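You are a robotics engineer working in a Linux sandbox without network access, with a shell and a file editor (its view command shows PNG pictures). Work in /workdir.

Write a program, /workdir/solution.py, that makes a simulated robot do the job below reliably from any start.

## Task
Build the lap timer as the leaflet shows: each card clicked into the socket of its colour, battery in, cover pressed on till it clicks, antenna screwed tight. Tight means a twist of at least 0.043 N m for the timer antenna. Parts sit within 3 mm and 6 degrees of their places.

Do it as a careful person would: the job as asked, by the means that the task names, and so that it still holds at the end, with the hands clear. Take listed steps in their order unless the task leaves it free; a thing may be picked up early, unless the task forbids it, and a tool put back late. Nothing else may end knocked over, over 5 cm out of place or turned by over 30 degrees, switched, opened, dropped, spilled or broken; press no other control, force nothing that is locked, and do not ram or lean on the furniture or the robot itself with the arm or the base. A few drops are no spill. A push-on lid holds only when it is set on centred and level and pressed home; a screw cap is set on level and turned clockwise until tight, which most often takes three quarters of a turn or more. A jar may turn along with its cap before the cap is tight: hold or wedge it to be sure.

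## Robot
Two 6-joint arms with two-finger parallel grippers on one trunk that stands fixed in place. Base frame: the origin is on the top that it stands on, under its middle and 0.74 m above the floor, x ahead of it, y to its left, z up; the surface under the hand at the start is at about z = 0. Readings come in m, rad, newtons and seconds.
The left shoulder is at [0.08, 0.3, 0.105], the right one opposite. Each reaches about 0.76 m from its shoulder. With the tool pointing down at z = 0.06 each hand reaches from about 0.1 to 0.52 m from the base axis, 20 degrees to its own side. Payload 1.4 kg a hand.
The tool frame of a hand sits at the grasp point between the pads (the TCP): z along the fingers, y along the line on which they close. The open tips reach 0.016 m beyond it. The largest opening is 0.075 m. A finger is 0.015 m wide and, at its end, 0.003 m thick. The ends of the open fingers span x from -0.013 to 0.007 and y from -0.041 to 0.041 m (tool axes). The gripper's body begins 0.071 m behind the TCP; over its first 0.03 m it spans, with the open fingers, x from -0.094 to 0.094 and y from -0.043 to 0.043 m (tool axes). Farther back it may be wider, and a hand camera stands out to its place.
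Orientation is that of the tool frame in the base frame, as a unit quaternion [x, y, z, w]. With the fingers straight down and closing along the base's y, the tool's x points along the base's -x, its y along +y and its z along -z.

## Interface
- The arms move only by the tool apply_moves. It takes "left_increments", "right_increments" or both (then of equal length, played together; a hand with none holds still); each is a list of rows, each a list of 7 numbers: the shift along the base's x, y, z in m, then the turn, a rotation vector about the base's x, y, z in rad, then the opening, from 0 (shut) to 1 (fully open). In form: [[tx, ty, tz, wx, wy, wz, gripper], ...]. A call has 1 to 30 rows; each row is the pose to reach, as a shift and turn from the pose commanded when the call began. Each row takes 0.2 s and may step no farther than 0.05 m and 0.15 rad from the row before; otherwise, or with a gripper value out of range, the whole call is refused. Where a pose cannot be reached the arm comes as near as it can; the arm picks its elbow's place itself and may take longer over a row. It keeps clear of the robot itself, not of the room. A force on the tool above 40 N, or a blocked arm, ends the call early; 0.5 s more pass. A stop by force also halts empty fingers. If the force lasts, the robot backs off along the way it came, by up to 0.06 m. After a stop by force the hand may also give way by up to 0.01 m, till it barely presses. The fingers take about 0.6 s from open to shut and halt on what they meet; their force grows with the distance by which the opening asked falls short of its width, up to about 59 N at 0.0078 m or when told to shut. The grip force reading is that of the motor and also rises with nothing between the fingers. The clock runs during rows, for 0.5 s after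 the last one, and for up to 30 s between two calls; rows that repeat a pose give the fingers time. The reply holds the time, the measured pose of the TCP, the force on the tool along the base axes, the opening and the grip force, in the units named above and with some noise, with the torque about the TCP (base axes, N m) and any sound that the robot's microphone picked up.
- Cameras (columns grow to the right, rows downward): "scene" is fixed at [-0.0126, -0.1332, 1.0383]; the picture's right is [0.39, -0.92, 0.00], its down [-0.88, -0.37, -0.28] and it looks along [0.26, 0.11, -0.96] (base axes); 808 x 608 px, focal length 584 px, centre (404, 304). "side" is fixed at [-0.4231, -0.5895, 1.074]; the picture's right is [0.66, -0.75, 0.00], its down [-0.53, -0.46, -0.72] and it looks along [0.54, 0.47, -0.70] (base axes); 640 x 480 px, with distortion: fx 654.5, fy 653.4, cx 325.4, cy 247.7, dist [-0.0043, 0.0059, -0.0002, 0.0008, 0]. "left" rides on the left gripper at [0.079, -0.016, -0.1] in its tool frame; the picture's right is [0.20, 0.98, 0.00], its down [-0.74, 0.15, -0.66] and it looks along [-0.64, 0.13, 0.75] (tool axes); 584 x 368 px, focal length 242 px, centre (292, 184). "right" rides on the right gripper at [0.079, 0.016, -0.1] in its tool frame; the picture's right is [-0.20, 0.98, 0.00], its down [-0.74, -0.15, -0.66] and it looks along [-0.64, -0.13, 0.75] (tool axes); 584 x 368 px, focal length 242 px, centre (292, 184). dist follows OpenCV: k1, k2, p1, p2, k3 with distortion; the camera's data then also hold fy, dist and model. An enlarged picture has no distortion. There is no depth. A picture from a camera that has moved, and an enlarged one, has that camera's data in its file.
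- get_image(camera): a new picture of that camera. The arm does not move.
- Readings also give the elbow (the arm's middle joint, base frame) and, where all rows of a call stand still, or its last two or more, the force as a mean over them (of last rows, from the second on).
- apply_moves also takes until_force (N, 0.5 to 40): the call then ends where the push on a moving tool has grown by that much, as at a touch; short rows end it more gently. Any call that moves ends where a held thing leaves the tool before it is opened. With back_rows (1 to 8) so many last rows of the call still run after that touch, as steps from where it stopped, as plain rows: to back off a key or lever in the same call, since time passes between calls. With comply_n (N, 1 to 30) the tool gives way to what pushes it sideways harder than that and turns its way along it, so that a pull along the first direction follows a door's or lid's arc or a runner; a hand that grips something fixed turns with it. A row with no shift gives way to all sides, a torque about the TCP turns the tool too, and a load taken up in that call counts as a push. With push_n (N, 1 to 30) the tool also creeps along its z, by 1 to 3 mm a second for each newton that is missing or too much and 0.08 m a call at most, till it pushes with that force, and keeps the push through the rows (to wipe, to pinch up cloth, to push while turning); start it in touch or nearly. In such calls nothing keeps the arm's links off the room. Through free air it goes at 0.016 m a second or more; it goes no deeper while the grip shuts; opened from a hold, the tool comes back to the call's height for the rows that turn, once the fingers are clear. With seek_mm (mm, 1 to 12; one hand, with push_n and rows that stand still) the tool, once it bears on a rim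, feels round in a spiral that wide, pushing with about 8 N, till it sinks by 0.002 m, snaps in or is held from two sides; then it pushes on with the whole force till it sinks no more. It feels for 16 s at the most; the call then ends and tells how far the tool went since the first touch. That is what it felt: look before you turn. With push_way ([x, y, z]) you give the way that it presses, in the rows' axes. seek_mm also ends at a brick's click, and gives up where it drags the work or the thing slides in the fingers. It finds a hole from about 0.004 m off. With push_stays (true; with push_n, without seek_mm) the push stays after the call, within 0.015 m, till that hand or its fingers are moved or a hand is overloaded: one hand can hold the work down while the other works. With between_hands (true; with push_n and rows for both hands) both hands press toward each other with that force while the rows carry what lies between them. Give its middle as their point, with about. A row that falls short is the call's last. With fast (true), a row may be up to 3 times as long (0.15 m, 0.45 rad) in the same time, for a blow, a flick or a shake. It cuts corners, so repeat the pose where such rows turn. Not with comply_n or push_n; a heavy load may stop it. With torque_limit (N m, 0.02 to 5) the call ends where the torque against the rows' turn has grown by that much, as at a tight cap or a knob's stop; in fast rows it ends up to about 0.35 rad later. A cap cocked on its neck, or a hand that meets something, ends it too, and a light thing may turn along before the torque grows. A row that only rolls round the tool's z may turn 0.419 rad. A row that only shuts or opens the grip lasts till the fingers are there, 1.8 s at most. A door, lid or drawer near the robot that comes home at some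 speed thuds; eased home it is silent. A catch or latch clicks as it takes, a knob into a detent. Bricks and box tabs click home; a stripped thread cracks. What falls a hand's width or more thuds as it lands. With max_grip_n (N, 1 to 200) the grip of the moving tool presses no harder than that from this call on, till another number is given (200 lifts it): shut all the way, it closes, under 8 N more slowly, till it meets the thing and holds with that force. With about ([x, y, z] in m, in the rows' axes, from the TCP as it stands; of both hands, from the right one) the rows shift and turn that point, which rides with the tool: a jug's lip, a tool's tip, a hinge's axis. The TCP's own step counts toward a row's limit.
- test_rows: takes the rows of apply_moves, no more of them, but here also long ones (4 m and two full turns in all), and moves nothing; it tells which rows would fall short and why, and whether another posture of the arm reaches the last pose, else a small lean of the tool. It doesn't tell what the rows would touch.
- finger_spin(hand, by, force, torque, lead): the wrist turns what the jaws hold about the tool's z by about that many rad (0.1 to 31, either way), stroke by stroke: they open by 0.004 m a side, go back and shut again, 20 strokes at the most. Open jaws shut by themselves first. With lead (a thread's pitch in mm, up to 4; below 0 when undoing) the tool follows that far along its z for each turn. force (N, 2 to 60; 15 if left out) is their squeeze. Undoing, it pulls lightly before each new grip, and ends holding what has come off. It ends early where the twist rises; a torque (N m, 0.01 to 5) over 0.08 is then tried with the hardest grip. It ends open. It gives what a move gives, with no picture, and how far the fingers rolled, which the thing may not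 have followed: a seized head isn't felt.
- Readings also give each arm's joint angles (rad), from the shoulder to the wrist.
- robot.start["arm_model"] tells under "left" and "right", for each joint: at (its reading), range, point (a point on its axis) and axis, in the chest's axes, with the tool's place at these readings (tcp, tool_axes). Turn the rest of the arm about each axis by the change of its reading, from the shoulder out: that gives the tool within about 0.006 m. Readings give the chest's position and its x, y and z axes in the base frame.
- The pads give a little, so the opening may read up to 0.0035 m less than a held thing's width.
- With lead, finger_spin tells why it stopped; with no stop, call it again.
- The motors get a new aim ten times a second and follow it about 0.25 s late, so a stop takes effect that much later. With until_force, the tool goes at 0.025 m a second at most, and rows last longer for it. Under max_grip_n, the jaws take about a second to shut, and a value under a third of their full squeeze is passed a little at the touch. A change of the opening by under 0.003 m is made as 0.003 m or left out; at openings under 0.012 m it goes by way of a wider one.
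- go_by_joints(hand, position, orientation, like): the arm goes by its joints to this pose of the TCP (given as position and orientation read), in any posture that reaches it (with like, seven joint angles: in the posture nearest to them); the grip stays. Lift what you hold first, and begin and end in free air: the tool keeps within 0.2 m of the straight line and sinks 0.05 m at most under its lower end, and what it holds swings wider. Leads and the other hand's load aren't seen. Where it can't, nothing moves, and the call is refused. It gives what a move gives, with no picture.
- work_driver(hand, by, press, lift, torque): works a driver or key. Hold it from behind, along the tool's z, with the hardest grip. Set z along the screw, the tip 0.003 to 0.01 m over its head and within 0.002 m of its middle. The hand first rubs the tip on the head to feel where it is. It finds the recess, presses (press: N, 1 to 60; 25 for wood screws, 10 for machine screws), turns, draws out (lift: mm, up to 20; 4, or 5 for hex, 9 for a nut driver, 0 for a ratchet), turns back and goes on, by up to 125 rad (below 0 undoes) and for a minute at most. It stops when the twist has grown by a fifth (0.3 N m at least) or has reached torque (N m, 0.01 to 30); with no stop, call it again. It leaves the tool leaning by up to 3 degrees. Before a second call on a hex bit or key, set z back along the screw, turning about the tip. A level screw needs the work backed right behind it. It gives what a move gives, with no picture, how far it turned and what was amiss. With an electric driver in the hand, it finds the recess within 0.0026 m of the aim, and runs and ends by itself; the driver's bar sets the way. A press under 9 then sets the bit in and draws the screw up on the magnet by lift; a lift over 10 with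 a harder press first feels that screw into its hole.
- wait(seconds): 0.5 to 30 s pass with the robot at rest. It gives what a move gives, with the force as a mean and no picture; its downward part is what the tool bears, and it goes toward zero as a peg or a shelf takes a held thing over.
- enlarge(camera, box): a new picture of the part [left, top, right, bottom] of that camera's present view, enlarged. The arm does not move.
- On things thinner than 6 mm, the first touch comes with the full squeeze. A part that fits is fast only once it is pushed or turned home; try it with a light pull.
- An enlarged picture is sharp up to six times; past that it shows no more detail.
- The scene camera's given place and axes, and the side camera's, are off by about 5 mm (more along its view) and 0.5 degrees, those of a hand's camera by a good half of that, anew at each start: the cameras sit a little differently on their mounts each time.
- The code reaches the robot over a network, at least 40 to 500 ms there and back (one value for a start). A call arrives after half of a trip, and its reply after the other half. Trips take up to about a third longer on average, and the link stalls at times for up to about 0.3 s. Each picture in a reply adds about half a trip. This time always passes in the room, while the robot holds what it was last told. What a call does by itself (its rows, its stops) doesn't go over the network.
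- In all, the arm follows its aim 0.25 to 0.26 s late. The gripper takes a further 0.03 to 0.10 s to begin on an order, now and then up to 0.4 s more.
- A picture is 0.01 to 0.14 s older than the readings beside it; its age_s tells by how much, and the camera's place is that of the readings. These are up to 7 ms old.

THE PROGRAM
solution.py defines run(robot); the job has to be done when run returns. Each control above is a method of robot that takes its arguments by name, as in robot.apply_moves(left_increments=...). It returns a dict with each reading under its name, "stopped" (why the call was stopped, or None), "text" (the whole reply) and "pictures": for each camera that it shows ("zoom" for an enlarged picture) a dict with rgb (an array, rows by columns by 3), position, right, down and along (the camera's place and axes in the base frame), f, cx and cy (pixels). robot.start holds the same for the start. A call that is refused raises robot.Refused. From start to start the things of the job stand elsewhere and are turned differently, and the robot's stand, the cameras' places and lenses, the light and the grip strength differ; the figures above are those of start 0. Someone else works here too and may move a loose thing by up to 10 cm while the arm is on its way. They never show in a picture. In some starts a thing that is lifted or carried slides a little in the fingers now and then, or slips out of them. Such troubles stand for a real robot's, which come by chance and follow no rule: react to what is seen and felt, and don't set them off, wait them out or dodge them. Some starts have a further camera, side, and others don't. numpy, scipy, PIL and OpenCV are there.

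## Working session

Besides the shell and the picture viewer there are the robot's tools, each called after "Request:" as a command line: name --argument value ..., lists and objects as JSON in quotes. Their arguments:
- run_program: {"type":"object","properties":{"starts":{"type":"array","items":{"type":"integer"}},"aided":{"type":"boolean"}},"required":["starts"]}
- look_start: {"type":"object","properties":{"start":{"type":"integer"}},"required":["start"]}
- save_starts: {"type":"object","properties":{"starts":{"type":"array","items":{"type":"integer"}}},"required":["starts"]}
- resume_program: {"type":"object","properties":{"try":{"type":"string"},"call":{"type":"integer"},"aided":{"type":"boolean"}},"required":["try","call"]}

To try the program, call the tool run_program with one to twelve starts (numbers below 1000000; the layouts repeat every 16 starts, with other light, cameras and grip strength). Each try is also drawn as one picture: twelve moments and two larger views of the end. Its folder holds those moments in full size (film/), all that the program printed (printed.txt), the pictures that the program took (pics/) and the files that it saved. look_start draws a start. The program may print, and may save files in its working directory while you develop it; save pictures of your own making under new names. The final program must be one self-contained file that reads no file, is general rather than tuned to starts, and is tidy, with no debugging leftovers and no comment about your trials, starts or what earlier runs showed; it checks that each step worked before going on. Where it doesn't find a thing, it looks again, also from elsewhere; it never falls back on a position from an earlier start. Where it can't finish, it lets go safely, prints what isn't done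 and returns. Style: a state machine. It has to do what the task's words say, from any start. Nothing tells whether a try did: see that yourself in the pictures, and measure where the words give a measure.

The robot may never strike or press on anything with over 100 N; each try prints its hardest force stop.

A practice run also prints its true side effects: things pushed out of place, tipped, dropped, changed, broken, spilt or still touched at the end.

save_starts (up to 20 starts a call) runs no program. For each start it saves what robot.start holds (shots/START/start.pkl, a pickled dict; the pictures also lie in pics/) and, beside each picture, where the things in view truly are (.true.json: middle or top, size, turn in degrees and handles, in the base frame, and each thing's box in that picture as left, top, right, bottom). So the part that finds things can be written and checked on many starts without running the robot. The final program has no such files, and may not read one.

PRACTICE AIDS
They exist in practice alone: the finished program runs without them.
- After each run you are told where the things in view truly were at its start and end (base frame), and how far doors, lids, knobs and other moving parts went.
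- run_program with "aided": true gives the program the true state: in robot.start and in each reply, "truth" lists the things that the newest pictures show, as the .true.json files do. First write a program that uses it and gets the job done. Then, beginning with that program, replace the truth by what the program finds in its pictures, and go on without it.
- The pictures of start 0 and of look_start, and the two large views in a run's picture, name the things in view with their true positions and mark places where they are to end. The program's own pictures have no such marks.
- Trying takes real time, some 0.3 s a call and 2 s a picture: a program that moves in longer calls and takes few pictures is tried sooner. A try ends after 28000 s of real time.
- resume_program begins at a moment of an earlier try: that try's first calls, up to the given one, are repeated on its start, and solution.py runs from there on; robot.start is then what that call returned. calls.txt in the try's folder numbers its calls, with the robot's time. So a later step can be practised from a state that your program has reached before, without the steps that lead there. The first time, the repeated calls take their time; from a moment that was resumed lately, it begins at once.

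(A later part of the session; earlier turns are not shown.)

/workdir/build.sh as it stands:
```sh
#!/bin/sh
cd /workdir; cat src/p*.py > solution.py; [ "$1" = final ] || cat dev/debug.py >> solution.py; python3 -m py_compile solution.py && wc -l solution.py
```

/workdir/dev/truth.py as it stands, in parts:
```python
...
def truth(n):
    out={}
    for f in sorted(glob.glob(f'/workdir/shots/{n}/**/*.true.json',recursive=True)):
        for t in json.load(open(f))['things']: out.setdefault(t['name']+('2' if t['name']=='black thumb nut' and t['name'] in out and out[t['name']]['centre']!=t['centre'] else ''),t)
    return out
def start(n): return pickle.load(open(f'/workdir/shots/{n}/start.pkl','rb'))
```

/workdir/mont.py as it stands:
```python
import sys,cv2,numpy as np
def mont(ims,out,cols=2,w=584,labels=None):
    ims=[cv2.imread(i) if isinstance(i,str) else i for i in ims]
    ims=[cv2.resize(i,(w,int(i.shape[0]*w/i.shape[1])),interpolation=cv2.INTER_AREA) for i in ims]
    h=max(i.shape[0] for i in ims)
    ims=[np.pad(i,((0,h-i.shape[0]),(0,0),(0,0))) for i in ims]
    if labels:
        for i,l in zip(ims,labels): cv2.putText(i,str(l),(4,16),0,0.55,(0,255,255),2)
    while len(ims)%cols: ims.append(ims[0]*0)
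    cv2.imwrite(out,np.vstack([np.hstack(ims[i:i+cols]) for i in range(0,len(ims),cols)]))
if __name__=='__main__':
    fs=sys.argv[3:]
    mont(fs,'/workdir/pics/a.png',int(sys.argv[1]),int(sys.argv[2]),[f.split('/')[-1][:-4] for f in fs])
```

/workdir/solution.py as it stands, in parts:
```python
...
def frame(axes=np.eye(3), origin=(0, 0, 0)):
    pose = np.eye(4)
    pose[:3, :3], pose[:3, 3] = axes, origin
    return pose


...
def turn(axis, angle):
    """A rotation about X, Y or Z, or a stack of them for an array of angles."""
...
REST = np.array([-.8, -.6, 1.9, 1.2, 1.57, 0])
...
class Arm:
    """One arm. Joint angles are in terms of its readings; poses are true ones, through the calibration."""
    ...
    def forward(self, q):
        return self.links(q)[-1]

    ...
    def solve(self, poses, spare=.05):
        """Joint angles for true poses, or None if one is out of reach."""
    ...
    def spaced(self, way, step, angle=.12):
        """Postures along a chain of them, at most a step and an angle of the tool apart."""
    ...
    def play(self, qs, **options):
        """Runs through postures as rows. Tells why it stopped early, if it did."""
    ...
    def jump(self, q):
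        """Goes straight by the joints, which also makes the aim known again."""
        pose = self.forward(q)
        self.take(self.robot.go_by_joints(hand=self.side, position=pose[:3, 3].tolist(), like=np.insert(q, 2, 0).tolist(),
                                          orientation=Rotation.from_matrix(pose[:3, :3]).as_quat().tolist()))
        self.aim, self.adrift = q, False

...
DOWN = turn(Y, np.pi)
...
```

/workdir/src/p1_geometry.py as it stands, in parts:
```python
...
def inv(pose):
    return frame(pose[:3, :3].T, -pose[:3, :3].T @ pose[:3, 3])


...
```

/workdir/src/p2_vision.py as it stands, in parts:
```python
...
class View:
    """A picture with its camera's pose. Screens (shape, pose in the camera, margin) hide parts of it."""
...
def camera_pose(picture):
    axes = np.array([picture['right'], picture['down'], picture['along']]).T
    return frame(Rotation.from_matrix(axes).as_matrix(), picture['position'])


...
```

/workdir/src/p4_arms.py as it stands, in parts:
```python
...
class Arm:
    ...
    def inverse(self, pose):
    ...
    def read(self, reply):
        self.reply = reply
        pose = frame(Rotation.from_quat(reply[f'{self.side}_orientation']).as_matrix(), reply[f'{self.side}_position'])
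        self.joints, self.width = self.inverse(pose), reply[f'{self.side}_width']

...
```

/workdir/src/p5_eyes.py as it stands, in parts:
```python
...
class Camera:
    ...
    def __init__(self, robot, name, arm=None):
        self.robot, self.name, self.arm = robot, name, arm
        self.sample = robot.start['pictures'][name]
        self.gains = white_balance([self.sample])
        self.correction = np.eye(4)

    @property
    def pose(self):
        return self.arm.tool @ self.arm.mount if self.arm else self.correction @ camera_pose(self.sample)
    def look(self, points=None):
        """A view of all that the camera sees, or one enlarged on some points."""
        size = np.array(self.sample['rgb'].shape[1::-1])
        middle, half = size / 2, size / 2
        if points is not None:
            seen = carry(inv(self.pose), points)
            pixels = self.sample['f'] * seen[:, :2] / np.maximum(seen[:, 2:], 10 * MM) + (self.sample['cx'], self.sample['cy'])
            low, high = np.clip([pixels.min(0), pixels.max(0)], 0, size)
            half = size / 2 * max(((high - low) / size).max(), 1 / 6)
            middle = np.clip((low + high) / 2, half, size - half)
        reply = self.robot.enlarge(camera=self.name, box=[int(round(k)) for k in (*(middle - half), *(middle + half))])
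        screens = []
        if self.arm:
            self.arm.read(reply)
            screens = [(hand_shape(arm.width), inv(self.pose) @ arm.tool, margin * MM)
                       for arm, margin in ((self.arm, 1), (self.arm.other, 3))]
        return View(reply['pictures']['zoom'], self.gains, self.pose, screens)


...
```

```bash
cd /workdir; cat src/p7*.py dev/debug.py; cat dev/load.py dev/truth.py; ls runs runs/012_start4
```

```text
# --------------------------------------------------------------------------------------------- job

State = enum.Enum('State', 'SURVEY CALIBRATE CHOOSE FIND APPROACH GRASP LAY_DOWN HAND_OVER ALIGN PRESS SCREW CHECK RECOVER DONE')


class Job:
    """The state machine. Each state is the method of its name and returns the next state."""

    def __init__(self, robot):
        self.robot = robot
        self.timer, self.holder = make_timer(), make_holder()
        self.parts = [make_card(colour) for colour in CARD_COLOURS] + [make_battery(), make_cover(), make_antenna()]
        self.things = [self.timer, self.holder, *self.parts]
        self.arms = self.left, self.right = [Arm(robot, side, self.things) for side in ('left', 'right')]
        self.left.other, self.right.other = self.right, self.left
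        self.eyes = Eyes(robot, self.arms, self.timer, self.things)
        self.planner = Planner(self.left, self.right, self.timer, self.things)
        self.part = self.grip = self.seat = None
        self.visits = Counter()

    def run(self):
        state = State.SURVEY
        while state is not State.DONE:
            self.visits[state, self.part] += 1
            try:
                state = getattr(self, state.name.lower())()
            except (Trouble, self.robot.Refused) as trouble:
                print(f'{state.name}: {trouble}')
                state = State.DONE

    def survey(self):
        """Folds the arms away and finds everything on the bench."""
        for arm in self.arms:
            if self.timer.pose is None:
                arm.play(arm.spaced([arm.joints, arm.joints - (0, .14, 0, 0, 0, 0), REST], .04))
        self.eyes.find_obstacles()
        self.eyes.find([self.timer, self.holder, *self.parts], thorough=False)
        if self.timer.pose is None and self.eyes.find([self.timer]):
            raise Trouble('the timer is not in sight')
        return State.CALIBRATE

    def calibrate(self):
        self.eyes.calibrate()
        return State.CHOOSE

    def choose(self):
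        """Takes the next part in the leaflet's order."""
        self.part = next((part for part in self.parts if not part.fitted), None)
        if self.part is None:
            return State.DONE
        return State.FIND if self.part.pose is None else State.APPROACH

    def find(self):
        if self.eyes.find([self.part]):
            raise Trouble(f'the {self.part.name} is not in sight')
        return State.APPROACH

    def approach(self):
        """Brings a hand over the part and sees from there how it lies."""
        part = self.part
        grip = self.planner.best_grip(part)
        for _ in range(4):
            arm = grip.arm
            arm.other.rest()
            arm.opening = grip.opening
            arm.travel(arm.solve([shift(z=HOVER) @ grip.tool])[0])
            seen = self.eyes.examine(self.eyes.on[arm], part, part.pose, 15 * MM)
            if seen.quality < .55:
                return State.FIND
            part.pose = seen.pose
            grip = self.grip = self.planner.best_grip(part)
            distance, angle = apart(arm.tool, shift(z=HOVER) @ grip.tool)
            if grip.arm is arm and distance < 15 * MM and angle < 15 * DEG:
                return State.GRASP
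        raise Trouble(f'no steady view of the {part.name}')

    def grasp(self):
        """Comes down, closes on the part and lifts it."""
        part, grip, arm = self.part, self.grip, self.grip.arm
        arm.opening = grip.opening
        arm.glide(shift(z=HOVER * .7) @ grip.tool)
        arm.glide(shift(z=1.5) @ grip.tool)
        arm.settle(grip.tool)
        arm.grip(0, max_grip_n=part.squeeze)
        if abs(arm.width - grip.width + MM) > 4 * MM:
            raise Trouble(f'the {arm.side} hand missed the {part.name}')
        arm.held, arm.in_hand, arm.held_width = part, grip.in_hand, grip.width
        arm.glide(shift(z=HOVER) @ grip.tool)
        self.eyes.measure_held(arm)
        if not grip.direct:
            return State.LAY_DOWN
        return State.HAND_OVER if part.kind == 'card' else State.ALIGN

    def lay_down(self):
        """Sets the part down where the proper hand can take it."""
        part, arm = self.part, self.grip.arm
        arm.in_hand = self.grip.in_hand
        tool = self.planner.free_place(arm)
        arm.travel(arm.solve([shift(z=HOVER) @ tool])[0])
        self.eyes.measure_held(arm)
        tool = shift(z=.5 - carry(tool @ arm.in_hand, surface(part))[:, Z].min() / MM) @ tool
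        arm.glide(shift(z=2) @ tool)
        arm.settle(tool, 1.5 * MM)
        self.let_go(arm, 7 * MM)
        arm.glide(shift(z=HOVER) @ arm.tool)
        return State.APPROACH

    @staticmethod
    def let_go(arm, gap):
        arm.held.pose, arm.held = arm.tool @ arm.in_hand, None
        arm.grip(arm.held_width + 2 * gap)

    def hand_over(self):
        """The left hand takes the card by its faces from the right hand."""
        left, right, card = self.left, self.right, self.part
        giving, taking = self.planner.meeting()
        right.travel(giving)
        left.opening = 26 * MM
        left.travel(taking)
        self.eyes.measure_held(right)
        pose = right.tool @ right.in_hand
        for standoff in (22, 0):
            view = self.eyes.on[left].look(surroundings(card, pose, 12 * MM))
            seen = fit([view], card.shape, pose, (1.5, 1.5, 1.5, 1, 1, 1), (6, 5, 4, 3, 2, 1.2, .8, .8))
            if seen.quality < .4:
                raise Trouble(f'the left hand does not see the {card.name}')
            pose = seen.pose
            left.settle(pose @ FACE_GRIP @ shift(z=-standoff), 3 * MM if standoff else MM)
        left.grip(0, max_grip_n=200)
        if abs(left.width - 10 * MM) > 4 * MM:
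            raise Trouble(f'the left hand missed the {card.name}')
        self.let_go(right, 8 * MM)
        left.held, left.in_hand, left.held_width = card, inv(FACE_GRIP), 11 * MM
        right.glide(right.tool @ shift(z=-STANDOFF))
        left.glide(left.tool @ shift(z=-20))
        return State.ALIGN

    def align(self):
        """Holds the part just over its seat, as seen from both hands."""
        part, left, right = self.part, self.left, self.right
        self.seat = self.planner.seat_for(part, left.in_hand)
        if self.seat is None:
            raise Trouble(f'the seat of the {part.name} is out of reach')
        postures = left.solve(stroke(self.seat @ inv(left.in_hand), (lead_in(part), 0)), spare=0)
        lookout = self.planner.lookout(self.seat, postures)
        right.travel(REST if lookout is None else lookout)
        left.travel(postures[0])
        if part.kind != 'cover':
            left.glide(shift(z=part.engage + 7) @ self.seat @ inv(left.in_hand))
        for _ in range(4):
            closing = np.abs(left.in_hand[Y, :3]) > .7
            seen, move = self.eyes.measure_at_timer(part, left.tool @ left.in_hand, np.r_[np.where(closing, 1, 4), np.where(closing, 6, 1.5)])
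            if seen.quality < .4:
                raise Trouble(f'the {part.name} is not seen in the hand')
            left.in_hand = inv(move @ left.tool) @ seen.pose
            self.target = inv(move) @ self.seat @ inv(left.in_hand)
            distance, angle = apart(seen.pose, shift(z=part.engage + 5) @ self.seat)
            if distance < 3.5 * MM and angle < 2 * DEG:
                return State.SCREW if part.kind == 'antenna' else State.PRESS
            left.settle(shift(z=max((left.tool[Z, 3] - self.target[Z, 3]) / MM - 2, part.engage + 5)) @ self.target, 2 * MM)
            left.settle(shift(z=part.engage + 5) @ self.target, 2 * MM)
        raise Trouble(f'the {part.name} does not line up')

    def press(self):
        part, left = self.part, self.left
        left.settle(shift(z=part.engage + 2) @ self.target, .5 * MM, left.in_hand)
        left.glide(self.target, 2 * MM)
        print('   down', (untwist(inv(self.target) @ left.tool) / np.repeat([MM, DEG], 3)).round(1))
        if part.kind != 'battery':
            left.play([left.aim] * 10, push_n=20)
            print('   pushed', (untwist(inv(self.target) @ left.tool) / np.repeat([MM, DEG], 3)).round(1))
        self.let_go(left, 4 * MM)
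        left.glide(shift(z=35) @ left.tool)
        return State.CHECK

    def screw(self):
        part, left = self.part, self.left
        left.settle(shift(z=part.engage + 5) @ self.target, .5 * MM, left.in_hand)
        return State.DONE

    def check(self):
        part = self.part
        seen, _ = self.eyes.measure_at_timer(part, self.seat, (3, 3, 3, 5, 5, 5))
        print('   check', seen.quality, (untwist(inv(self.seat) @ seen.pose) / np.repeat([MM, DEG], 3)).round(1))
        part.pose, part.fitted = self.seat, True
        return State.CHOOSE


def run(robot):
    Job(robot).run()


# ---- development hooks (not part of the final program)
import pickle, time, os, sys
np.set_printoptions(precision=3, suppress=True, linewidth=200)
DBG = dict(n=0, log=open('log.txt', 'w'), robot=None, clock=0, keep=[])
def log(*a):
    print(*a, file=DBG['log'], flush=True)
def six(p): return (untwist(p) / np.repeat([MM, DEG], 3)).round(1)
_View = View.__init__
def _view_init(self, picture, gains, pose, screens=()):
    _View(self, picture, gains, pose, screens); self.raw = picture; self.gains = gains
    DBG['n'] += 1; self.id = DBG['n']
    cv2.imwrite(f'v{self.id:03d}.png', picture['rgb'][..., ::-1])
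    pickle.dump(dict(pic={k: v for k, v in picture.items() if k != 'rgb'}, gains=gains, pose=pose, hands=[(a.width, a.tool) for a in DBG['job'].arms] if 'job' in DBG else None, screens=[(p, m) for s, p, m in screens]), open(f'v{self.id:03d}.pkl', 'wb'))
View.__init__ = _view_init
_fit = fit
def fit(views, shape, guess, freedom, reaches=(4, 3, 2, 1.2, .8, .8), others=()):
    r = _fit(views, shape, guess, freedom, reaches, others)
    names = {id(t.shape): t.name for t in DBG['job'].things}
    DBG['keep'].append(dict(views=[(v.id, v.pose, bool(v.screens)) for v in views], name=names.get(id(shape), 'fingers'), guess=guess, freedom=freedom, reaches=reaches, others=[(names[id(s)], p) for s, p in others], result=tuple(r)))
    log(f'      fit#{len(DBG["keep"]) - 1}', [v.id for v in views], names.get(id(shape), 'fingers'), 'q %.2f n %d' % r[1:], 'moved', six(inv(guess) @ r.pose), 'at', (r.pose[:3, 3] * 1000).round(1))
    return r
_take = Arm.take
def _take2(self, reply, freely=True):
    DBG['clock'] = reply['clock']
    notes = [l for l in reply['text'].split('\n') if l and not l.startswith(('left_', 'right_', 'chest', 'clock')) and 'joints allow' not in l]
    if notes or reply['stopped']: log('    note', self.side, reply['clock'], notes, reply['stopped'])
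    return _take(self, reply, freely)
Arm.take = _take2
_grip = Arm.grip
def _grip2(self, opening, **o):
    _grip(self, opening, **o); log('    grip', self.side, opening, '->', self.width, self.reply[self.side + '_grip_force'])
Arm.grip = _grip2
_best = Planner.best_grip
def _best2(self, part):
    g = _best(self, part); log('    grip plan', g.arm.side, 'score %.1f' % g.score, 'direct', g.direct, 'open', round(g.opening, 3), 'tilt %.0f' % (np.arccos(min(1, -g.tool[2, 2])) / DEG), g.tool[:3, 3]); return g
Planner.best_grip = _best2
for _s in State:
    if hasattr(Job, _s.name.lower()):
        def _wrap(f, name):
            def g(self):
                log(f'{name} {self.part.name if self.part else ""} t={DBG["clock"]:.0f} real={time.time() - DBG["t0"]:.0f}')
                try: r = f(self)
                except Exception as e: log('  !!', repr(e)); raise
                if name == 'CALIBRATE': log('  offsets', [(a.offsets / DEG).round(2) for a in self.arms], 'timer', six(self.timer.pose))
                if name == 'SURVEY': log('  things', [(t.name, None if t.pose is None else (t.pose[:3, 3] * 1000).round().tolist()) for t in self.things])
                return r
            return g
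        setattr(Job, _s.name.lower(), _wrap(getattr(Job, _s.name.lower()), _s.name))
def run(robot):
    DBG['t0'] = time.time()
    job = DBG['job'] = Job(robot)
    try: job.run()
    finally: pickle.dump(DBG['keep'], open('fits.pkl', 'wb')); log('end real', round(time.time() - DBG['t0']))
import sys,pickle,time; sys.path.append('/workdir')
from mont import mont
import glob
for f in sorted(glob.glob('/workdir/src/p*.py')): exec(compile(open(f).read(),f,'exec'))
np.set_printoptions(precision=4,suppress=True,linewidth=200)
def draw(view,shape,pose,im=None,others=()):
    if im is None: im=np.clip(view.rgb,0,255).astype(np.uint8)[...,::-1].copy()
    placed=inv(view.pose)@pose; pts=shape.outline(inv(placed)[:3,3])[0]; seen=carry(placed,pts)
    keep=view.shows(view.pixel(seen),4)&(seen[:,Z]>20*MM)
    for screen,place,margin in view.screens+[(s,inv(view.pose)@p,.5*MM) for s,p in others]:
        keep&=screen.cast(inv(place)[:3,3],carry(inv(place),seen),margin)[1]>1
    e=measure_edges(view,shape,pose,1*MM,others)
    if e is None: return im
    for u,o,k,s in zip(view.pixel(seen[keep]),*e[1:]):
        cv2.circle(im,tuple(int(a) for a in (u-.5)*16),12,(255,255,0) if k>.15 and abs(o)<max(1.2,.35*MM*s) else (255,0,255),-1,cv2.LINE_AA,4)
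    return im
import json,glob,pickle
def truth(n):
    out={}
    for f in sorted(glob.glob(f'/workdir/shots/{n}/**/*.true.json',recursive=True)):
        for t in json.load(open(f))['things']: out.setdefault(t['name']+('2' if t['name']=='black thumb nut' and t['name'] in out and out[t['name']]['centre']!=t['centre'] else ''),t)
    return out
def start(n): return pickle.load(open(f'/workdir/shots/{n}/start.pkl','rb'))
runs:
002_start1
003_start9
004_start9
005_start13
006_start7
009_start7
010_start13
010_start2
010_start20
010_start7
011_start13
011_start7
012_start4

runs/012_start4:
calls.txt
film
film.png
fits.pkl
log.txt
pics
printed.txt
solution.py
v001.pkl
v001.png
v002.pkl
v002.png
v003.pkl
v003.png
v004.pkl
v004.png
v005.pkl
v005.png
v006.pkl
v006.png
v007.pkl
v007.png
v008.pkl
v008.png
v009.pkl
v009.png
v010.pkl
v010.png
v011.pkl
v011.png
v012.pkl
v012.png
v013.pkl
v013.png
v014.pkl
v014.png
```

```bash
cd /workdir; python3 - <<'E'
import re
p='src/p5_eyes.py'; s=open(p).read()
s=s.replace("""        self.correction = np.eye(4)

    @property""","""        self.correction = np.eye(4)
        self.stated_mount = arm and arm.mount

    @property""")
s=s.replace("""        reply = self.robot.enlarge(camera=self.name, box=[int(round(k)) for k in (*(middle - half), *(middle + half))])
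""","""        corners = [int(round(k)) for k in (*(middle - half), *(middle + half))]
        picture = self.robot.enlarge(camera=self.name, box=corners)['pictures']['zoom']
""")
s=s.replace("""            self.arm.read(reply)
""","""            self.arm.joints = self.arm.inverse(camera_pose(picture) @ inv(self.stated_mount))
""")
s=s.replace("View(reply['pictures']['zoom'], self.gains","View(picture, self.gains")
open(p,'w').write(s)
E
./build.sh; python3 - <<'E'
import sys; sys.path.append('/workdir/dev')
from truth import *
for k,t in truth(4).items(): print(k,t['centre'],t.get('yaw'))
print(pickle.load(open('/workdir/runs/012_start4/v004.pkl','rb'))['pic'])
s=start(4); print({k:v for k,v in s['pictures']['left'].items() if k!='rgb'}, s['left_position'], s['left_orientation'])
E
```

```text
1366 solution.py
timer battery [0.164, 0.064, 0.011] 97.0
red receiver card [0.15, -0.002, 0.006] -23.0
yellow receiver card [0.442, -0.291, 0.006] -69.0
green receiver card [0.364, -0.118, 0.006] -153.0
blue receiver card [0.114, -0.147, 0.006] 47.0
white controller card [0.368, 0.007, 0.006] 105.0
timer cover [0.415, -0.19, 0.019] -3.0
timer antenna [0.417, 0.259, 0.045] -94.0
black thumb nut [0.325, -0.306, 0.11] -90.0
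propeller guard [0.325, -0.388, 0.111] -90.0
spinner nut [0.325, -0.388, 0.086] -90.0
broken red propeller [0.334, -0.382, 0.071] -145.0
card holder [0.411, 0.164, 0.007] -94.0
black thumb nut2 [0.325, -0.47, 0.11] -90.0
lap timer leaflet [0.579, 0.101, 0.133] -85.0
thrust rig leaflet [0.624, -0.52, 0.133] -90.0
{'position': array([-0.2582,  0.0317,  1.3142]), 'right': array([-0.0714, -0.9974,  0.    ]), 'down': array([-0.9306,  0.0666, -0.3599]), 'along': array([ 0.359 , -0.0257, -0.933 ]), 'f': 4377.8, 'cx': 949.1, 'cy': 697.1, 'age_s': 0.045}
{'position': array([0.3197, 0.2799, 0.2186]), 'right': array([-0.2035,  0.9791, -0.0011]), 'down': array([0.753 , 0.1573, 0.6389]), 'along': array([ 0.6258,  0.1293, -0.7693]), 'f': 241.6, 'cx': 292.0, 'cy': 184.0, 'age_s': 0.044} [0.3953, 0.2963, 0.1173] [-0.001, 1.0, -0.002, -0.011]
```

View /workdir/runs/012_start4/v002.png

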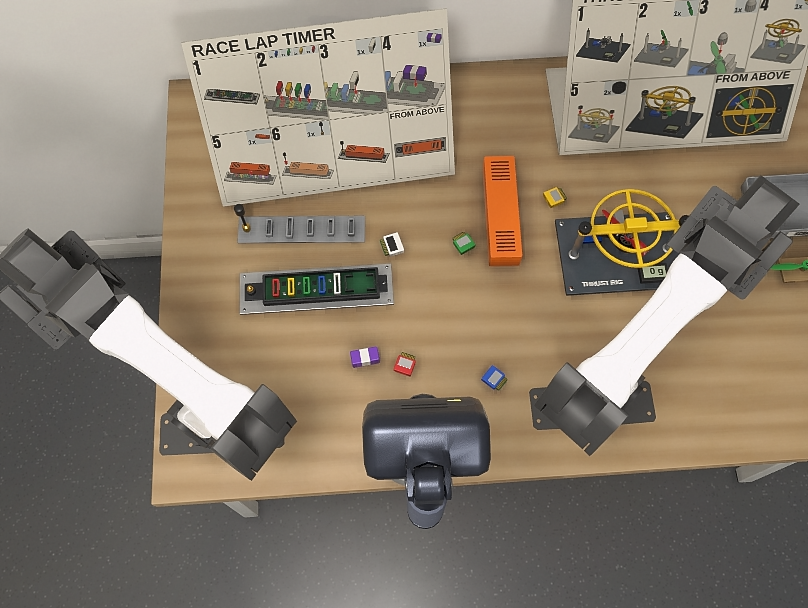

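Request:
run_program --starts '[4]'

```text
start 4: the program ran to its end; ended at 345 s after 203 calls; force stops 0; side effects: none; picture: runs/013_start4/film.png
truly, at the start (base frame, m): timer battery middle [0.164, 0.064, 0.011], turned 97.0 degrees; red receiver card middle [0.15, -0.002, 0.006], turned -23.0 degrees; yellow receiver card middle [0.442, -0.291, 0.006], turned -69.0 degrees; green receiver card middle [0.364, -0.118, 0.006], turned -153.0 degrees; blue receiver card middle [0.114, -0.147, 0.006], turned 47.0 degrees; white controller card middle [0.368, 0.007, 0.006], turned 105.0 degrees; timer cover middle [0.415, -0.19, 0.019], turned -3.0 degrees; timer antenna middle [0.417, 0.259, 0.045], turned -94.0 degrees; black thumb nut middle [0.325, -0.306, 0.11], turned -90.0 degrees; propeller guard middle [0.325, -0.388, 0.111], turned -90.0 degrees; spinner nut middle [0.325, -0.388, 0.086], turned -90.0 degrees; broken red propeller middle [0.334, -0.382, 0.071], turned -145.0 degrees; card holder middle [0.411, 0.164, 0.007], turned -94.0 degrees; black thumb nut middle [0.325, -0.47, 0.11], turned -90.0 degrees; lap timer leaflet middle [0.579, 0.101, 0.133], turned -85.0 degrees; thrust rig leaflet middle [0.624, -0.52, 0.133], turned -90.0 degrees
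truly, at the end (base frame, m): timer battery middle [0.123, 0.149, 0.011], turned 97.0 degrees; red receiver card middle [0.295, 0.209, 0.032], turned -90.0 degrees; yellow receiver card middle [0.295, 0.184, 0.032], turned -89.0 degrees; green receiver card middle [0.295, 0.158, 0.032], turned -90.0 degrees; blue receiver card middle [0.122, -0.15, 0.006], turned 151.0 degrees; white controller card middle [0.368, 0.007, 0.006], turned 105.0 degrees; timer cover middle [0.415, -0.19, 0.019], turned -3.0 degrees; timer antenna middle [0.417, 0.259, 0.045], turned -94.0 degrees; black thumb nut middle [0.325, -0.306, 0.11], turned -90.0 degrees; propeller guard middle [0.325, -0.388, 0.111], turned -90.0 degrees; spinner nut middle [0.325, -0.388, 0.086], turned -90.0 degrees; broken red propeller middle [0.334, -0.382, 0.071], turned -145.0 degrees; black thumb nut middle [0.325, -0.47, 0.11], turned -90.0 degrees; card holder middle [0.411, 0.164, 0.007], turned -94.0 degrees
   down [ 0.5  1.  -4.1 -0.1  0.   0.1]
   pushed [ 0.2  1.3  1.6  0.1 -0.6  0.1]
   check 0.6777777777777778 [ 0.7 -0.3 -0.1  1.3 -0.2  0.3]
   down [-0.7 -0.3 -4.5  0.1 -0.3  0. ]
   pushed [-0.1  0.   1.4  0.6 -0.9  0. ]
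   check 0.691358024691358 [ 0.7  0.1 -0.1  0.3 -0.8 -0.5]
   down [ 0.8  0.3 -4.6  0.  -0.  -0. ]
   pushed [ 0.8  0.2  1.2  0.7 -0.8 -0. ]
   check 0.4605263157894737 [ 0.7 -0.2 -0.7 -0.1  2.1 -1.1]
APPROACH: it found no way there; nothing moved
```

```bash
cd /workdir; sed -n '26,400p' runs/013_start4/log.txt | cut -c1-220
```

```text
CALIBRATE  t=6 real=33
      fit#23 [16, 15] fingers q 0.94 n 370 moved [ 1.4 -0.9 -0.3 -0.1  0.   0.1] at [ 1.4 -0.9 -0.3]
      fit#24 [17] timer q 0.73 n 585 moved [ 6.2  3.4  3.3 -5.3  0.2  1. ] at [288.1 135.7   4.2]
      fit#25 [17] timer q 0.73 n 585 moved [-1.3 -1.6  4.2 -5.3  0.2  1. ] at [288.1 135.7   4.2]
      fit#26 [18] timer q 0.78 n 580 moved [-1.5  1.8  0.1  0.6  0.3 -0.6] at [303.5 140.9   0.2]
      fit#27 [18] timer q 0.78 n 580 moved [-1.4 -0.7  0.2  0.6  0.3 -0.6] at [303.5 140.9   0.2]
      fit#28 [19] timer q 0.77 n 556 moved [-0.4  1.5 -2.6 -0.   0.6 -0.1] at [305.7 140.   -2.4]
      fit#29 [19] timer q 0.77 n 556 moved [-0.4  1.5 -2.4 -0.   0.6 -0.1] at [305.7 140.   -2.4]
      fit#30 [20] timer q 0.72 n 475 moved [-0.1  1.5 -0.1 -0.3 -0.6 -0.5] at [308.4 137.1   0. ]
      fit#31 [20] timer q 0.72 n 475 moved [-0.1 -1.   0.  -0.3 -0.6 -0.5] at [308.4 137.1   0. ]
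      fit#32 [21] timer q 0.66 n 369 moved [-2.8  1.8 -0.  -1.2 -0.4  0.2] at [310.3 140.6   0.1]
      fit#33 [21] timer q 0.66 n 369 moved [-0.2 -0.7  0.1 -1.2 -0.4  0.2] at [310.3 140.6   0.1]
      fit#34 [22] timer q 0.74 n 535 moved [ 3.   0.7  0.4 -0.1 -0.6 -0.2] at [310.  134.8   0.7]
      fit#35 [22] timer q 0.74 n 535 moved [ 0.5  0.7  0.7 -0.1 -0.6 -0.2] at [310.  134.8   0.7]
      fit#36 [23] timer q 0.73 n 526 moved [-2.   0.3 -0.8 -0.2 -0.3  0.3] at [309.1 139.7  -0.5]
      fit#37 [23] timer q 0.73 n 526 moved [-2.   0.3 -0.5 -0.2 -0.3  0.3] at [309.1 139.6  -0.5]
      fit#38 [25, 24] fingers q 0.96 n 385 moved [-0.6 -4.   4.7  0.3  0.2 -0.2] at [-0.6 -4.   4.7]
      fit#39 [26] timer q 0.20 n 172 moved [-3.1 -2.  -3.  -0.7 -0.5 -0.1] at [306.4 141.3  -2.7]
      fit#40 [26] timer q 0.70 n 603 moved [ 1.3 -0.  -0.8 -0.5 -0.8 -0.1] at [295.8 139.4  -0.8]
      fit#41 [27] timer q 0.77 n 533 moved [ 1.   0.4  1.6  0.5 -0.3 -0. ] at [307.5 135.5   1.9]
      fit#42 [27] timer q 0.77 n 533 moved [ 6.   0.5  1.9  0.5 -0.3 -0. ] at [307.5 135.5   1.9]
      fit#43 [28] timer q 0.83 n 709 moved [-0.4  0.5  4.9  0.2 -0.1  0.1] at [307.7 136.9   5.2]
      fit#44 [28] timer q 0.83 n 709 moved [ 2.1  0.5  5.2  0.2 -0.1  0.1] at [307.7 136.9   5.2]
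      fit#45 [29] timer q 0.70 n 565 moved [ 0.4  3.6  2.  -0.2  0.3 -0.9] at [312.1 138.2   2.2]
      fit#46 [29] timer q 0.70 n 565 moved [ 5.5 -1.3  2.2 -0.2  0.3 -0.9] at [312.1 138.2   2.2]
      fit#47 [30] timer q 0.73 n 460 moved [-0.7  0.   0.7 -0.8 -0.2 -0.4] at [308.1 138.6   1. ]
      fit#48 [30] timer q 0.73 n 461 moved [-0.7 -2.5  1.  -0.8 -0.2 -0.4] at [308.1 138.6   1. ]
      fit#49 [31] timer q 0.70 n 635 moved [ 1.7  1.4 -2.7  0.3  0.4 -0.4] at [309.5 136.3  -2.4]
      fit#50 [31] timer q 0.70 n 635 moved [-0.7 -1.1 -2.4  0.3  0.4 -0.4] at [309.5 136.3  -2.4]
      fit#51 [32] timer q 0.63 n 445 moved [ 0.1 -1.9 -0.3 -0.1  0.4  0.2] at [305.8 137.3  -0.1]
      fit#52 [32] timer q 0.64 n 447 moved [ 0.1  0.6 -0.1 -0.1  0.4 -1.7] at [305.8 137.3  -0.1]
  offsets [array([ 0.35,  0.08,  0.14, -3.5 , -0.6 , -1.18]), array([-1.97,  0.8 ,  0.05, -0.72, -1.67, -1.68])] timer [307.5 137.1   0.1  -0.1   0.1 -90.9]
CHOOSE  t=99 real=121
APPROACH red card t=99 real=121
    grip plan right score 9.9 direct True open 0.044 tilt 0 [ 0.164 -0.003  0.018]
      fit#53 [33] red card q 0.97 n 152 moved [ 0.3 -0.1 -1.2  0.   0.3  6. ] at [154.8  -1.2   4.3]
      fit#54 [33] red card q 0.98 n 153 moved [-0.  -0.   0.   0.   0.9 -0. ] at [154.8  -1.2   4.3]
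    grip plan right score 9.1 direct True open 0.044 tilt 0 [ 0.16  -0.003  0.016]
GRASP red card t=105 real=129
    grip right 0 -> 0.0293 28.9
      fit#55 [34] red card q 1.00 n 125 moved [ 0.1 -0.1 -0.9 -0.1  1.2  0.9] at [155.2  -2.6  41.7]
HAND_OVER red card t=116 real=143
      fit#56 [35] red card q 0.68 n 84 moved [ 0.9 -0.4  0.6 -0.1  0.4 -0.1] at [320.3  -8.5  66.8]
      fit#57 [36] red card q 0.64 n 55 moved [-1.   0.6  0.1 -0.3 -0.8  0.1] at [320.   -8.   67.8]
      fit#58 [37] red card q 0.76 n 61 moved [-0.9  1.4  0.4 -0.5 -0.2 -0. ] at [320.3  -7.4  69.4]
    grip left 0 -> 0.01 49.8
    grip right 0.046 -> 0.0462 0.1
ALIGN red card t=139 real=174
      fit#59 [38] timer q 0.67 n 254 moved [ 0.  -0.6 -0.8 -0.   0.1 -0.1] at [306.9 137.1  -0.7]
      fit#60 [39] timer q 0.75 n 242 moved [ 0.4 -1.  -0.4  0.   0.5 -0. ] at [306.5 136.8  -0.3]
      fit#61 [38, 39] red card q 0.58 n 81 moved [ 0.6  1.7  1.2 -0.7 -0.3 -0.7] at [310.9 202.6  48.5]
PRESS red card t=149 real=192
    note left 164.8 ['heard: snap'] None
    grip left 0.019 -> 0.0189 0.1
CHECK red card t=168 real=216
      fit#62 [40] timer q 0.61 n 175 moved [-0.5 -1.2 -0.8  0.1  0.2 -0.2] at [306.2 137.6  -0.6]
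      fit#63 [41] timer q 0.69 n 191 moved [ 0.6 -0.4 -0.5  0.   0.4 -0. ] at [307.  136.5  -0.3]
      fit#64 [40, 41] red card q 0.68 n 61 moved [ 1.3 -1.4 -0.4  1.5  0.   0.4] at [308.3 204.   33.5]
CHOOSE red card t=168 real=219
APPROACH yellow card t=168 real=219
    grip plan right score 8.2 direct True open 0.044 tilt 24 [ 0.449 -0.297  0.018]
    note right 177.4 ['the right forearm leant on something, up to 6 N'] None
      fit#65 [42] yellow card q 0.89 n 139 moved [ 0.5 -0.4 -5.4 -0.1  0.1  4.8] at [ 440.4 -296.9    0.1]
      fit#66 [42] yellow card q 0.89 n 139 moved [ 0.  -0.  -0.2 -0.3  0.2 -0. ] at [ 440.3 -297.    -0. ]
    grip plan right score 5.0 direct True open 0.044 tilt 12 [ 0.443 -0.304  0.015]
GRASP yellow card t=177 real=230
    grip right 0 -> 0.0293 29.9
      fit#67 [43] yellow card q 0.91 n 116 moved [-1.2  0.2  0.9 -0.4  1.1  0.2] at [ 439.9 -295.6   39.2]
HAND_OVER yellow card t=188 real=243
      fit#68 [44] yellow card q 0.88 n 113 moved [ 0.8  0.   0.2 -0.1 -0.1 -0.1] at [287.5 -47.8  67.8]
      fit#69 [45] yellow card q 0.80 n 68 moved [-0.7  1.9  2.9 -0.9 -0.6 -0.1] at [288.3 -47.9  71.2]
      fit#70 [46] yellow card q 0.82 n 75 moved [ 0.1  1.3 -0.7 -0.4 -0.2 -0.1] at [289.2 -46.8  71.1]
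    grip left 0 -> 0.01 49.9
    grip right 0.046 -> 0.0462 0.0
ALIGN yellow card t=211 real=286
      fit#71 [47] timer q 0.57 n 217 moved [-0.3 -0.4 -0.8 -0.  -0.  -0. ] at [307.  137.4  -0.7]
      fit#72 [48] timer q 0.73 n 272 moved [ 0.2 -1.  -0.6  0.1  0.5 -0.1] at [306.4 136.9  -0.4]
      fit#73 [47, 48] yellow card q 0.85 n 134 moved [-0.1  0.1  0.9  0.3 -0.2  0.6] at [307.8 176.3  50.1]
      fit#74 [49] timer q 0.58 n 216 moved [-0.9 -0.3 -0.6 -0.1  0.   0.1] at [307.2 138.   -0.5]
      fit#75 [50] timer q 0.72 n 271 moved [ 0.3 -1.  -0.5  0.1  0.5 -0. ] at [306.5 136.8  -0.3]
      fit#76 [49, 50] yellow card q 0.73 n 117 moved [-0.2 -0.3  0.2 -0.1 -0.1 -0. ] at [307.6 178.5  47. ]
PRESS yellow card t=224 real=318
    note left 235.3 ['heard: snap'] None
    grip left 0.019 -> 0.0191 0.0
CHECK yellow card t=238 real=337
      fit#77 [51] timer q 0.50 n 147 moved [-0.6 -1.1 -0.7  0.   0.2 -0.1] at [306.4 137.7  -0.5]
      fit#78 [52] timer q 0.67 n 207 moved [ 0.5 -0.8 -0.5 -0.   0.4 -0.1] at [306.6 136.7  -0.4]
      fit#79 [51, 52] yellow card q 0.69 n 56 moved [ 1.3 -0.9 -0.6  0.4 -0.6 -0.5] at [308.3 178.   33.5]
CHOOSE yellow card t=238 real=340
APPROACH green card t=238 real=340
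    grip plan right score 9.9 direct True open 0.044 tilt 0 [ 0.373 -0.119  0.018]
      fit#80 [53] green card q 0.88 n 137 moved [ 2.3 -0.9 -5.1 -0.   0.2 -3.8] at [ 366.9 -128.2    0.4]
      fit#81 [53] green card q 0.98 n 153 moved [ 0.1 -0.2 -0.4 -2.6  0.8 -0.8] at [ 367.2 -128.3   -0. ]
    grip plan right score 6.2 direct True open 0.044 tilt 0 [ 0.372 -0.126  0.016]
GRASP green card t=248 real=350
    grip right 0 -> 0.0293 29.3
      fit#82 [54] green card q 1.00 n 125 moved [-0.3  0.   0.   0.4  1.4  0.2] at [ 367.  -128.7   37.9]
HAND_OVER green card t=260 real=366
      fit#83 [55] green card q 0.66 n 83 moved [ 0.5 -0.   0.5  0.1  0.2  0.2] at [268.3  30.2  63.4]
      fit#84 [56] green card q 0.95 n 79 moved [-0.2  1.3  2.5 -0.6 -1.  -0. ] at [269.8  29.2  65.5]
      fit#85 [57] green card q 0.92 n 79 moved [ 0.1  0.5 -0.4 -0.3 -0.1  0. ] at [270.2  29.8  65.3]
    grip left 0 -> 0.01 49.8
    grip right 0.046 -> 0.0462 0.1
ALIGN green card t=280 real=398
      fit#86 [58] timer q 0.69 n 278 moved [-0.2  0.1 -0.7  0.   0.   0.1] at [307.6 137.3  -0.6]
      fit#87 [59] timer q 0.62 n 256 moved [ 0.4 -1.5 -0.6  0.1  0.3 -0. ] at [305.9 136.7  -0.4]
      fit#88 [58, 59] green card q 0.61 n 99 moved [ 0.3  1.   0.8 -0.1 -0.1 -0.6] at [307.5 151.4  48.7]
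PRESS green card t=287 real=412
    note left 303.0 ['heard: snap'] None
    grip left 0.019 -> 0.0187 0.0
CHECK green card t=306 real=435
      fit#89 [60] timer q 0.60 n 156 moved [-0.2 -0.9 -0.7  0.   0.1 -0. ] at [306.5 137.3  -0.5]
      fit#90 [61] timer q 0.69 n 242 moved [ 0.5 -1.3 -0.8 -0.   0.  -0. ] at [306.1 136.6  -0.6]
      fit#91 [60, 61] green card q 0.46 n 35 moved [ 1.4 -1.1 -0.9 -0.1  2.2 -1.1] at [307.6 152.6  33.6]
CHOOSE green card t=306 real=438
APPROACH blue card t=306 real=438
    grip plan right score 5.9 direct False open 0.044 tilt 0 [ 0.125 -0.145  0.018]
      fit#92 [62] blue card q 0.99 n 134 moved [-0.9  0.8 -1.7 -0.1 -0.1  1.2] at [ 121.6 -144.5    3.8]
      fit#93 [62] blue card q 0.99 n 134 moved [ 0.  -0.   0.1 -0.1 -0.3  0. ] at [ 121.6 -144.6    3.8]
    grip plan right score 4.7 direct False open 0.044 tilt 0 [ 0.119 -0.147  0.018]
GRASP blue card t=315 real=447
    grip right 0 -> 0.0293 29.6
      fit#94 [63] blue card q 0.98 n 79 moved [-1.3  0.   0.8 -0.2 -1.   0.3] at [ 122.4 -144.    44.4]
LAY_DOWN blue card t=325 real=457
      fit#95 [64] blue card q 1.00 n 81 moved [-1.9 -0.1  0.9 -0.  -0.9  0.3] at [ 134.2 -151.6   46.8]
    grip right 0.044 -> 0.0442 0.1
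APPROACH blue card t=340 real=478
    grip plan right score 9.9 direct True open 0.044 tilt 0 [ 0.127 -0.151  0.018]
    note right 344.8 ["right hand out of reach, approached as far as the arm can: row 16 (row 16: the arm would meet the robot's body; short by 0.003 m and 0.087 rad)"] None
  !! Refused('it found no way there; nothing moved')
end real 485
```

View /workdir/runs/013_start4/film.png

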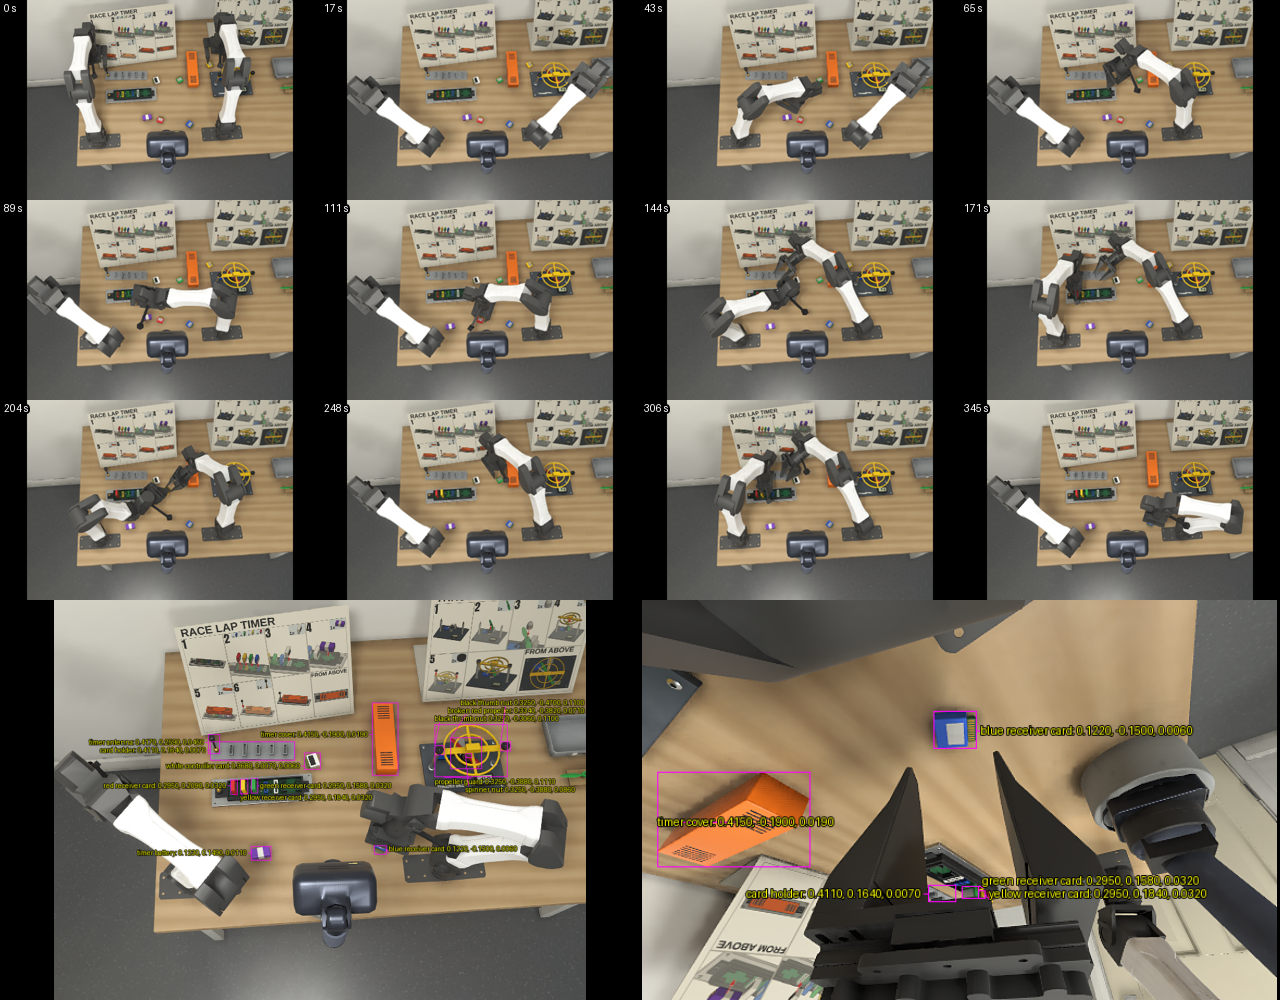

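```bash
cd /workdir; wc runs/013_start4/calls.txt; sed -n '88,100p;198,203p' runs/013_start4/calls.txt | cut -c1-260; ls runs/013_start4/film; ls dev
```

```text
 202  808 4443 runs/013_start4/calls.txt
88 159.2 s apply_moves
89 160.2 s apply_moves
90 162.0 s apply_moves
91 164.8 s apply_moves
92 166.1 s apply_moves
93 167.9 s apply_moves
94 168.1 s enlarge
95 168.7 s enlarge
96 170.7 s go_by_joints
97 173.9 s apply_moves
98 177.4 s apply_moves
99 177.7 s enlarge
100 180.0 s apply_moves
198 335.2 s apply_moves
199 336.1 s apply_moves
200 337.5 s apply_moves
201 339.5 s apply_moves
202 344.8 s apply_moves
00_0s.png
01_17s.png
02_43s.png
03_65s.png
04_89s.png
05_111s.png
06_144s.png
07_171s.png
08_204s.png
09_248s.png
10_306s.png
11_345s.png
a1.py
a2.py
b1.py
base0.py
bundle.py
c1.py
debug.py
e1.py
e2.py
e3.py
e4.py
e5.py
f1.py
f2.py
finger.pkl
h1.py
k1.py
load.py
o1.py
pl1.py
poses.pkl
rect.py
s1.py
s1a.txt
s1b.txt
t1.py
t2.py
t3.py
timer.pkl
timers.pkl
truth.py
vis0.py
```

```bash
cd /workdir; cat src/p[1-6]*.py > solution.py; cat >> solution.py <<'E'

import pickle
def run(robot):
    things=[]
    L,R=[Arm(robot,s,things) for s in ('left','right')]; L.other,R.other=R,L
    for a in (L,R): a.play(a.spaced([a.joints,a.joints-(0,.14,0,0,0,0),REST],.04))
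    R.jump(np.array([0.3,0.3,1.6,1.2,1.57,0]))
    rng=np.random.default_rng(0); out=[]
    while len(out)<260:
        near=len(out)%3
        p=rng.uniform((0.05,-.42,.015),(.24,-.1,.12)) if near else rng.uniform((0.02,-.15,.015),(.16,.12,.12))
        tool=frame(origin=p)@turn(Z,rng.uniform(-np.pi,np.pi))@DOWN@turn(Y,rng.choice([0,0,1,1])*rng.uniform(-.6,.6))
        q=R.solve([tool])
        if q is None: continue
        qs=R.aim+np.linspace(0,1,31)[1:,None]**.5*(q[0]-R.aim)
        o=R.forward(R.aim)
        rows=[[*(P[:3,3]-o[:3,3]).tolist(),*Rotation.from_matrix(P[:3,:3]@o[:3,:3].T).as_rotvec().tolist(),1.] for P in R.forward(qs)]
        try: t=robot.test_rows(right_increments=rows)['text']
        except robot.Refused as e: t='REFUSED '+str(e)
        out.append((qs,t))
    pickle.dump(out,open('self.pkl','wb'))
E
```

```text
(no output)
```

Request:
run_program --starts '[4]'

```text
start 4: the program ran to its end; ended at 78 s after 263 calls; force stops 0; side effects: none; picture: runs/014_start4/film.png
truly, at the start (base frame, m): timer battery middle [0.164, 0.064, 0.011], turned 97.0 degrees; red receiver card middle [0.15, -0.002, 0.006], turned -23.0 degrees; yellow receiver card middle [0.442, -0.291, 0.006], turned -69.0 degrees; green receiver card middle [0.364, -0.118, 0.006], turned -153.0 degrees; blue receiver card middle [0.114, -0.147, 0.006], turned 47.0 degrees; white controller card middle [0.368, 0.007, 0.006], turned 105.0 degrees; timer cover middle [0.415, -0.19, 0.019], turned -3.0 degrees; timer antenna middle [0.417, 0.259, 0.045], turned -94.0 degrees; black thumb nut middle [0.325, -0.306, 0.11], turned -90.0 degrees; propeller guard middle [0.325, -0.388, 0.111], turned -90.0 degrees; spinner nut middle [0.325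, -0.388, 0.086], turned -90.0 degrees; broken red propeller middle [0.334, -0.382, 0.071], turned -145.0 degrees; card holder middle [0.411, 0.164, 0.007], turned -94.0 degrees; black thumb nut middle [0.325, -0.47, 0.11], turned -90.0 degrees; lap timer leaflet middle [0.579, 0.101, 0.133], turned -85.0 degrees; thrust rig leaflet middle [0.624, -0.52, 0.133], turned -90.0 degrees
truly, at the end (base frame, m): timer battery middle [0.164, 0.064, 0.011], turned 97.0 degrees; red receiver card middle [0.15, -0.002, 0.006], turned -23.0 degrees; yellow receiver card middle [0.442, -0.291, 0.006], turned -69.0 degrees; green receiver card middle [0.364, -0.118, 0.006], turned -153.0 degrees; blue receiver card middle [0.114, -0.147, 0.006], turned 47.0 degrees; white controller card middle [0.368, 0.007, 0.006], turned 105.0 degrees; timer cover middle [0.415, -0.19, 0.019], turned -3.0 degrees; timer antenna middle [0.417, 0.259, 0.045], turned -94.0 degrees; black thumb nut middle [0.325, -0.306, 0.11], turned -90.0 degrees; broken red propeller middle [0.334, -0.382, 0.071], turned -145.0 degrees; spinner nut middle [0.325, -0.388, 0.086], turned -90.0 degrees; propeller guard middle [0.325, -0.388, 0.111], turned -90.0 degrees; black thumb nut middle [0.325, -0.47, 0.11], turned -90.0 degrees; lap timer leaflet middle [0.579, 0.101, 0.133], turned -85.0 degrees; card holder middle [0.411, 0.164, 0.007], turned -94.0 degrees; thrust rig leaflet middle [0.624, -0.52, 0.133], turned -90.0 degrees
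```

```bash
cd /workdir; cat > dev/sc1.py <<'E'
exec(open('/workdir/dev/load.py').read())
from truth import *
import re
D=pickle.load(open('/workdir/runs/014_start4/self.pkl','rb'))
print(Counter(re.sub(r'[\d.]+','#',t)[:150] for _,t in D).most_common(12))
for q,t in D[:6]: print(t[:500])
E
python3 dev/sc1.py
```

```text
[('every row is in reach', 163), ("right hand would fall short: row #, #, # (row #: the arm would meet the robot's body; short by # m and # rad; no clear posture reaches the last pose f", 10), ("right hand would fall short: row #, #, #, #, #, #, #, # (row #: the arm would meet the robot's body; short by # m and # rad; no clear posture reaches ", 8), ("right hand would fall short: row # (row #: the arm would meet the robot's body; short by # m and # rad; no clear posture reaches the last pose from he", 8), ("right hand would fall short: row #, #, #, #, #, #, #, #, #, #, # (row #: the arm would meet the robot's body; short by # m and # rad; no clear posture", 7), ("right hand would fall short: row #, #, #, #, #, #, # (row #: the arm would meet the robot's body; short by # m and # rad; no clear posture reaches the", 7), ("right hand would fall short: row #, #, #, # (row #: the arm would meet the robot's body; short by # m and # rad; no clear posture reaches the last pos", 7), ("right hand would fall short: row #, #, #, #, #, #, #, #, #, # (row #: the arm would meet the robot's body; short by # m and # rad; no clear posture re", 6), ("right hand would fall short: row #, #, #, #, #, # (row #: the arm would meet the robot's body; short by # m and # rad; no clear posture reaches the la", 6), ("right hand would fall short: row #, # (row #: the arm would meet the robot's body; short by # m and # rad; no clear posture reaches the last pose from", 6), ("right hand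 would fall short: row #, #, #, #, # (row #: the arm would meet the robot's body; short by # m and # rad; no clear posture reaches the last ", 6), ("right hand would fall short: row #, #, #, #, #, #, #, #, #, #, #, # (row #: the arm would meet the robot's body; short by # m and # rad; no clear post", 5)]
right hand would fall short: row 28, 29, 30 (row 28: the arm would meet the robot's body; short by 0.003 m and 0.035 rad; no clear posture reaches the last pose from here; it does with the tool turned by [0.262, 0.035, 0.0] rad about the base axes)
every row is in reach
right hand would fall short: row 23, 24, 25, 26, 27, 28, 29, 30 (row 23: the arm would meet the robot's body; short by 0.006 m and 0.035 rad; no clear posture reaches the last pose from here; it does with the tool turned by [0.209, 0.14, -0.07] rad about the base axes)
every row is in reach
every row is in reach
every row is in reach
```

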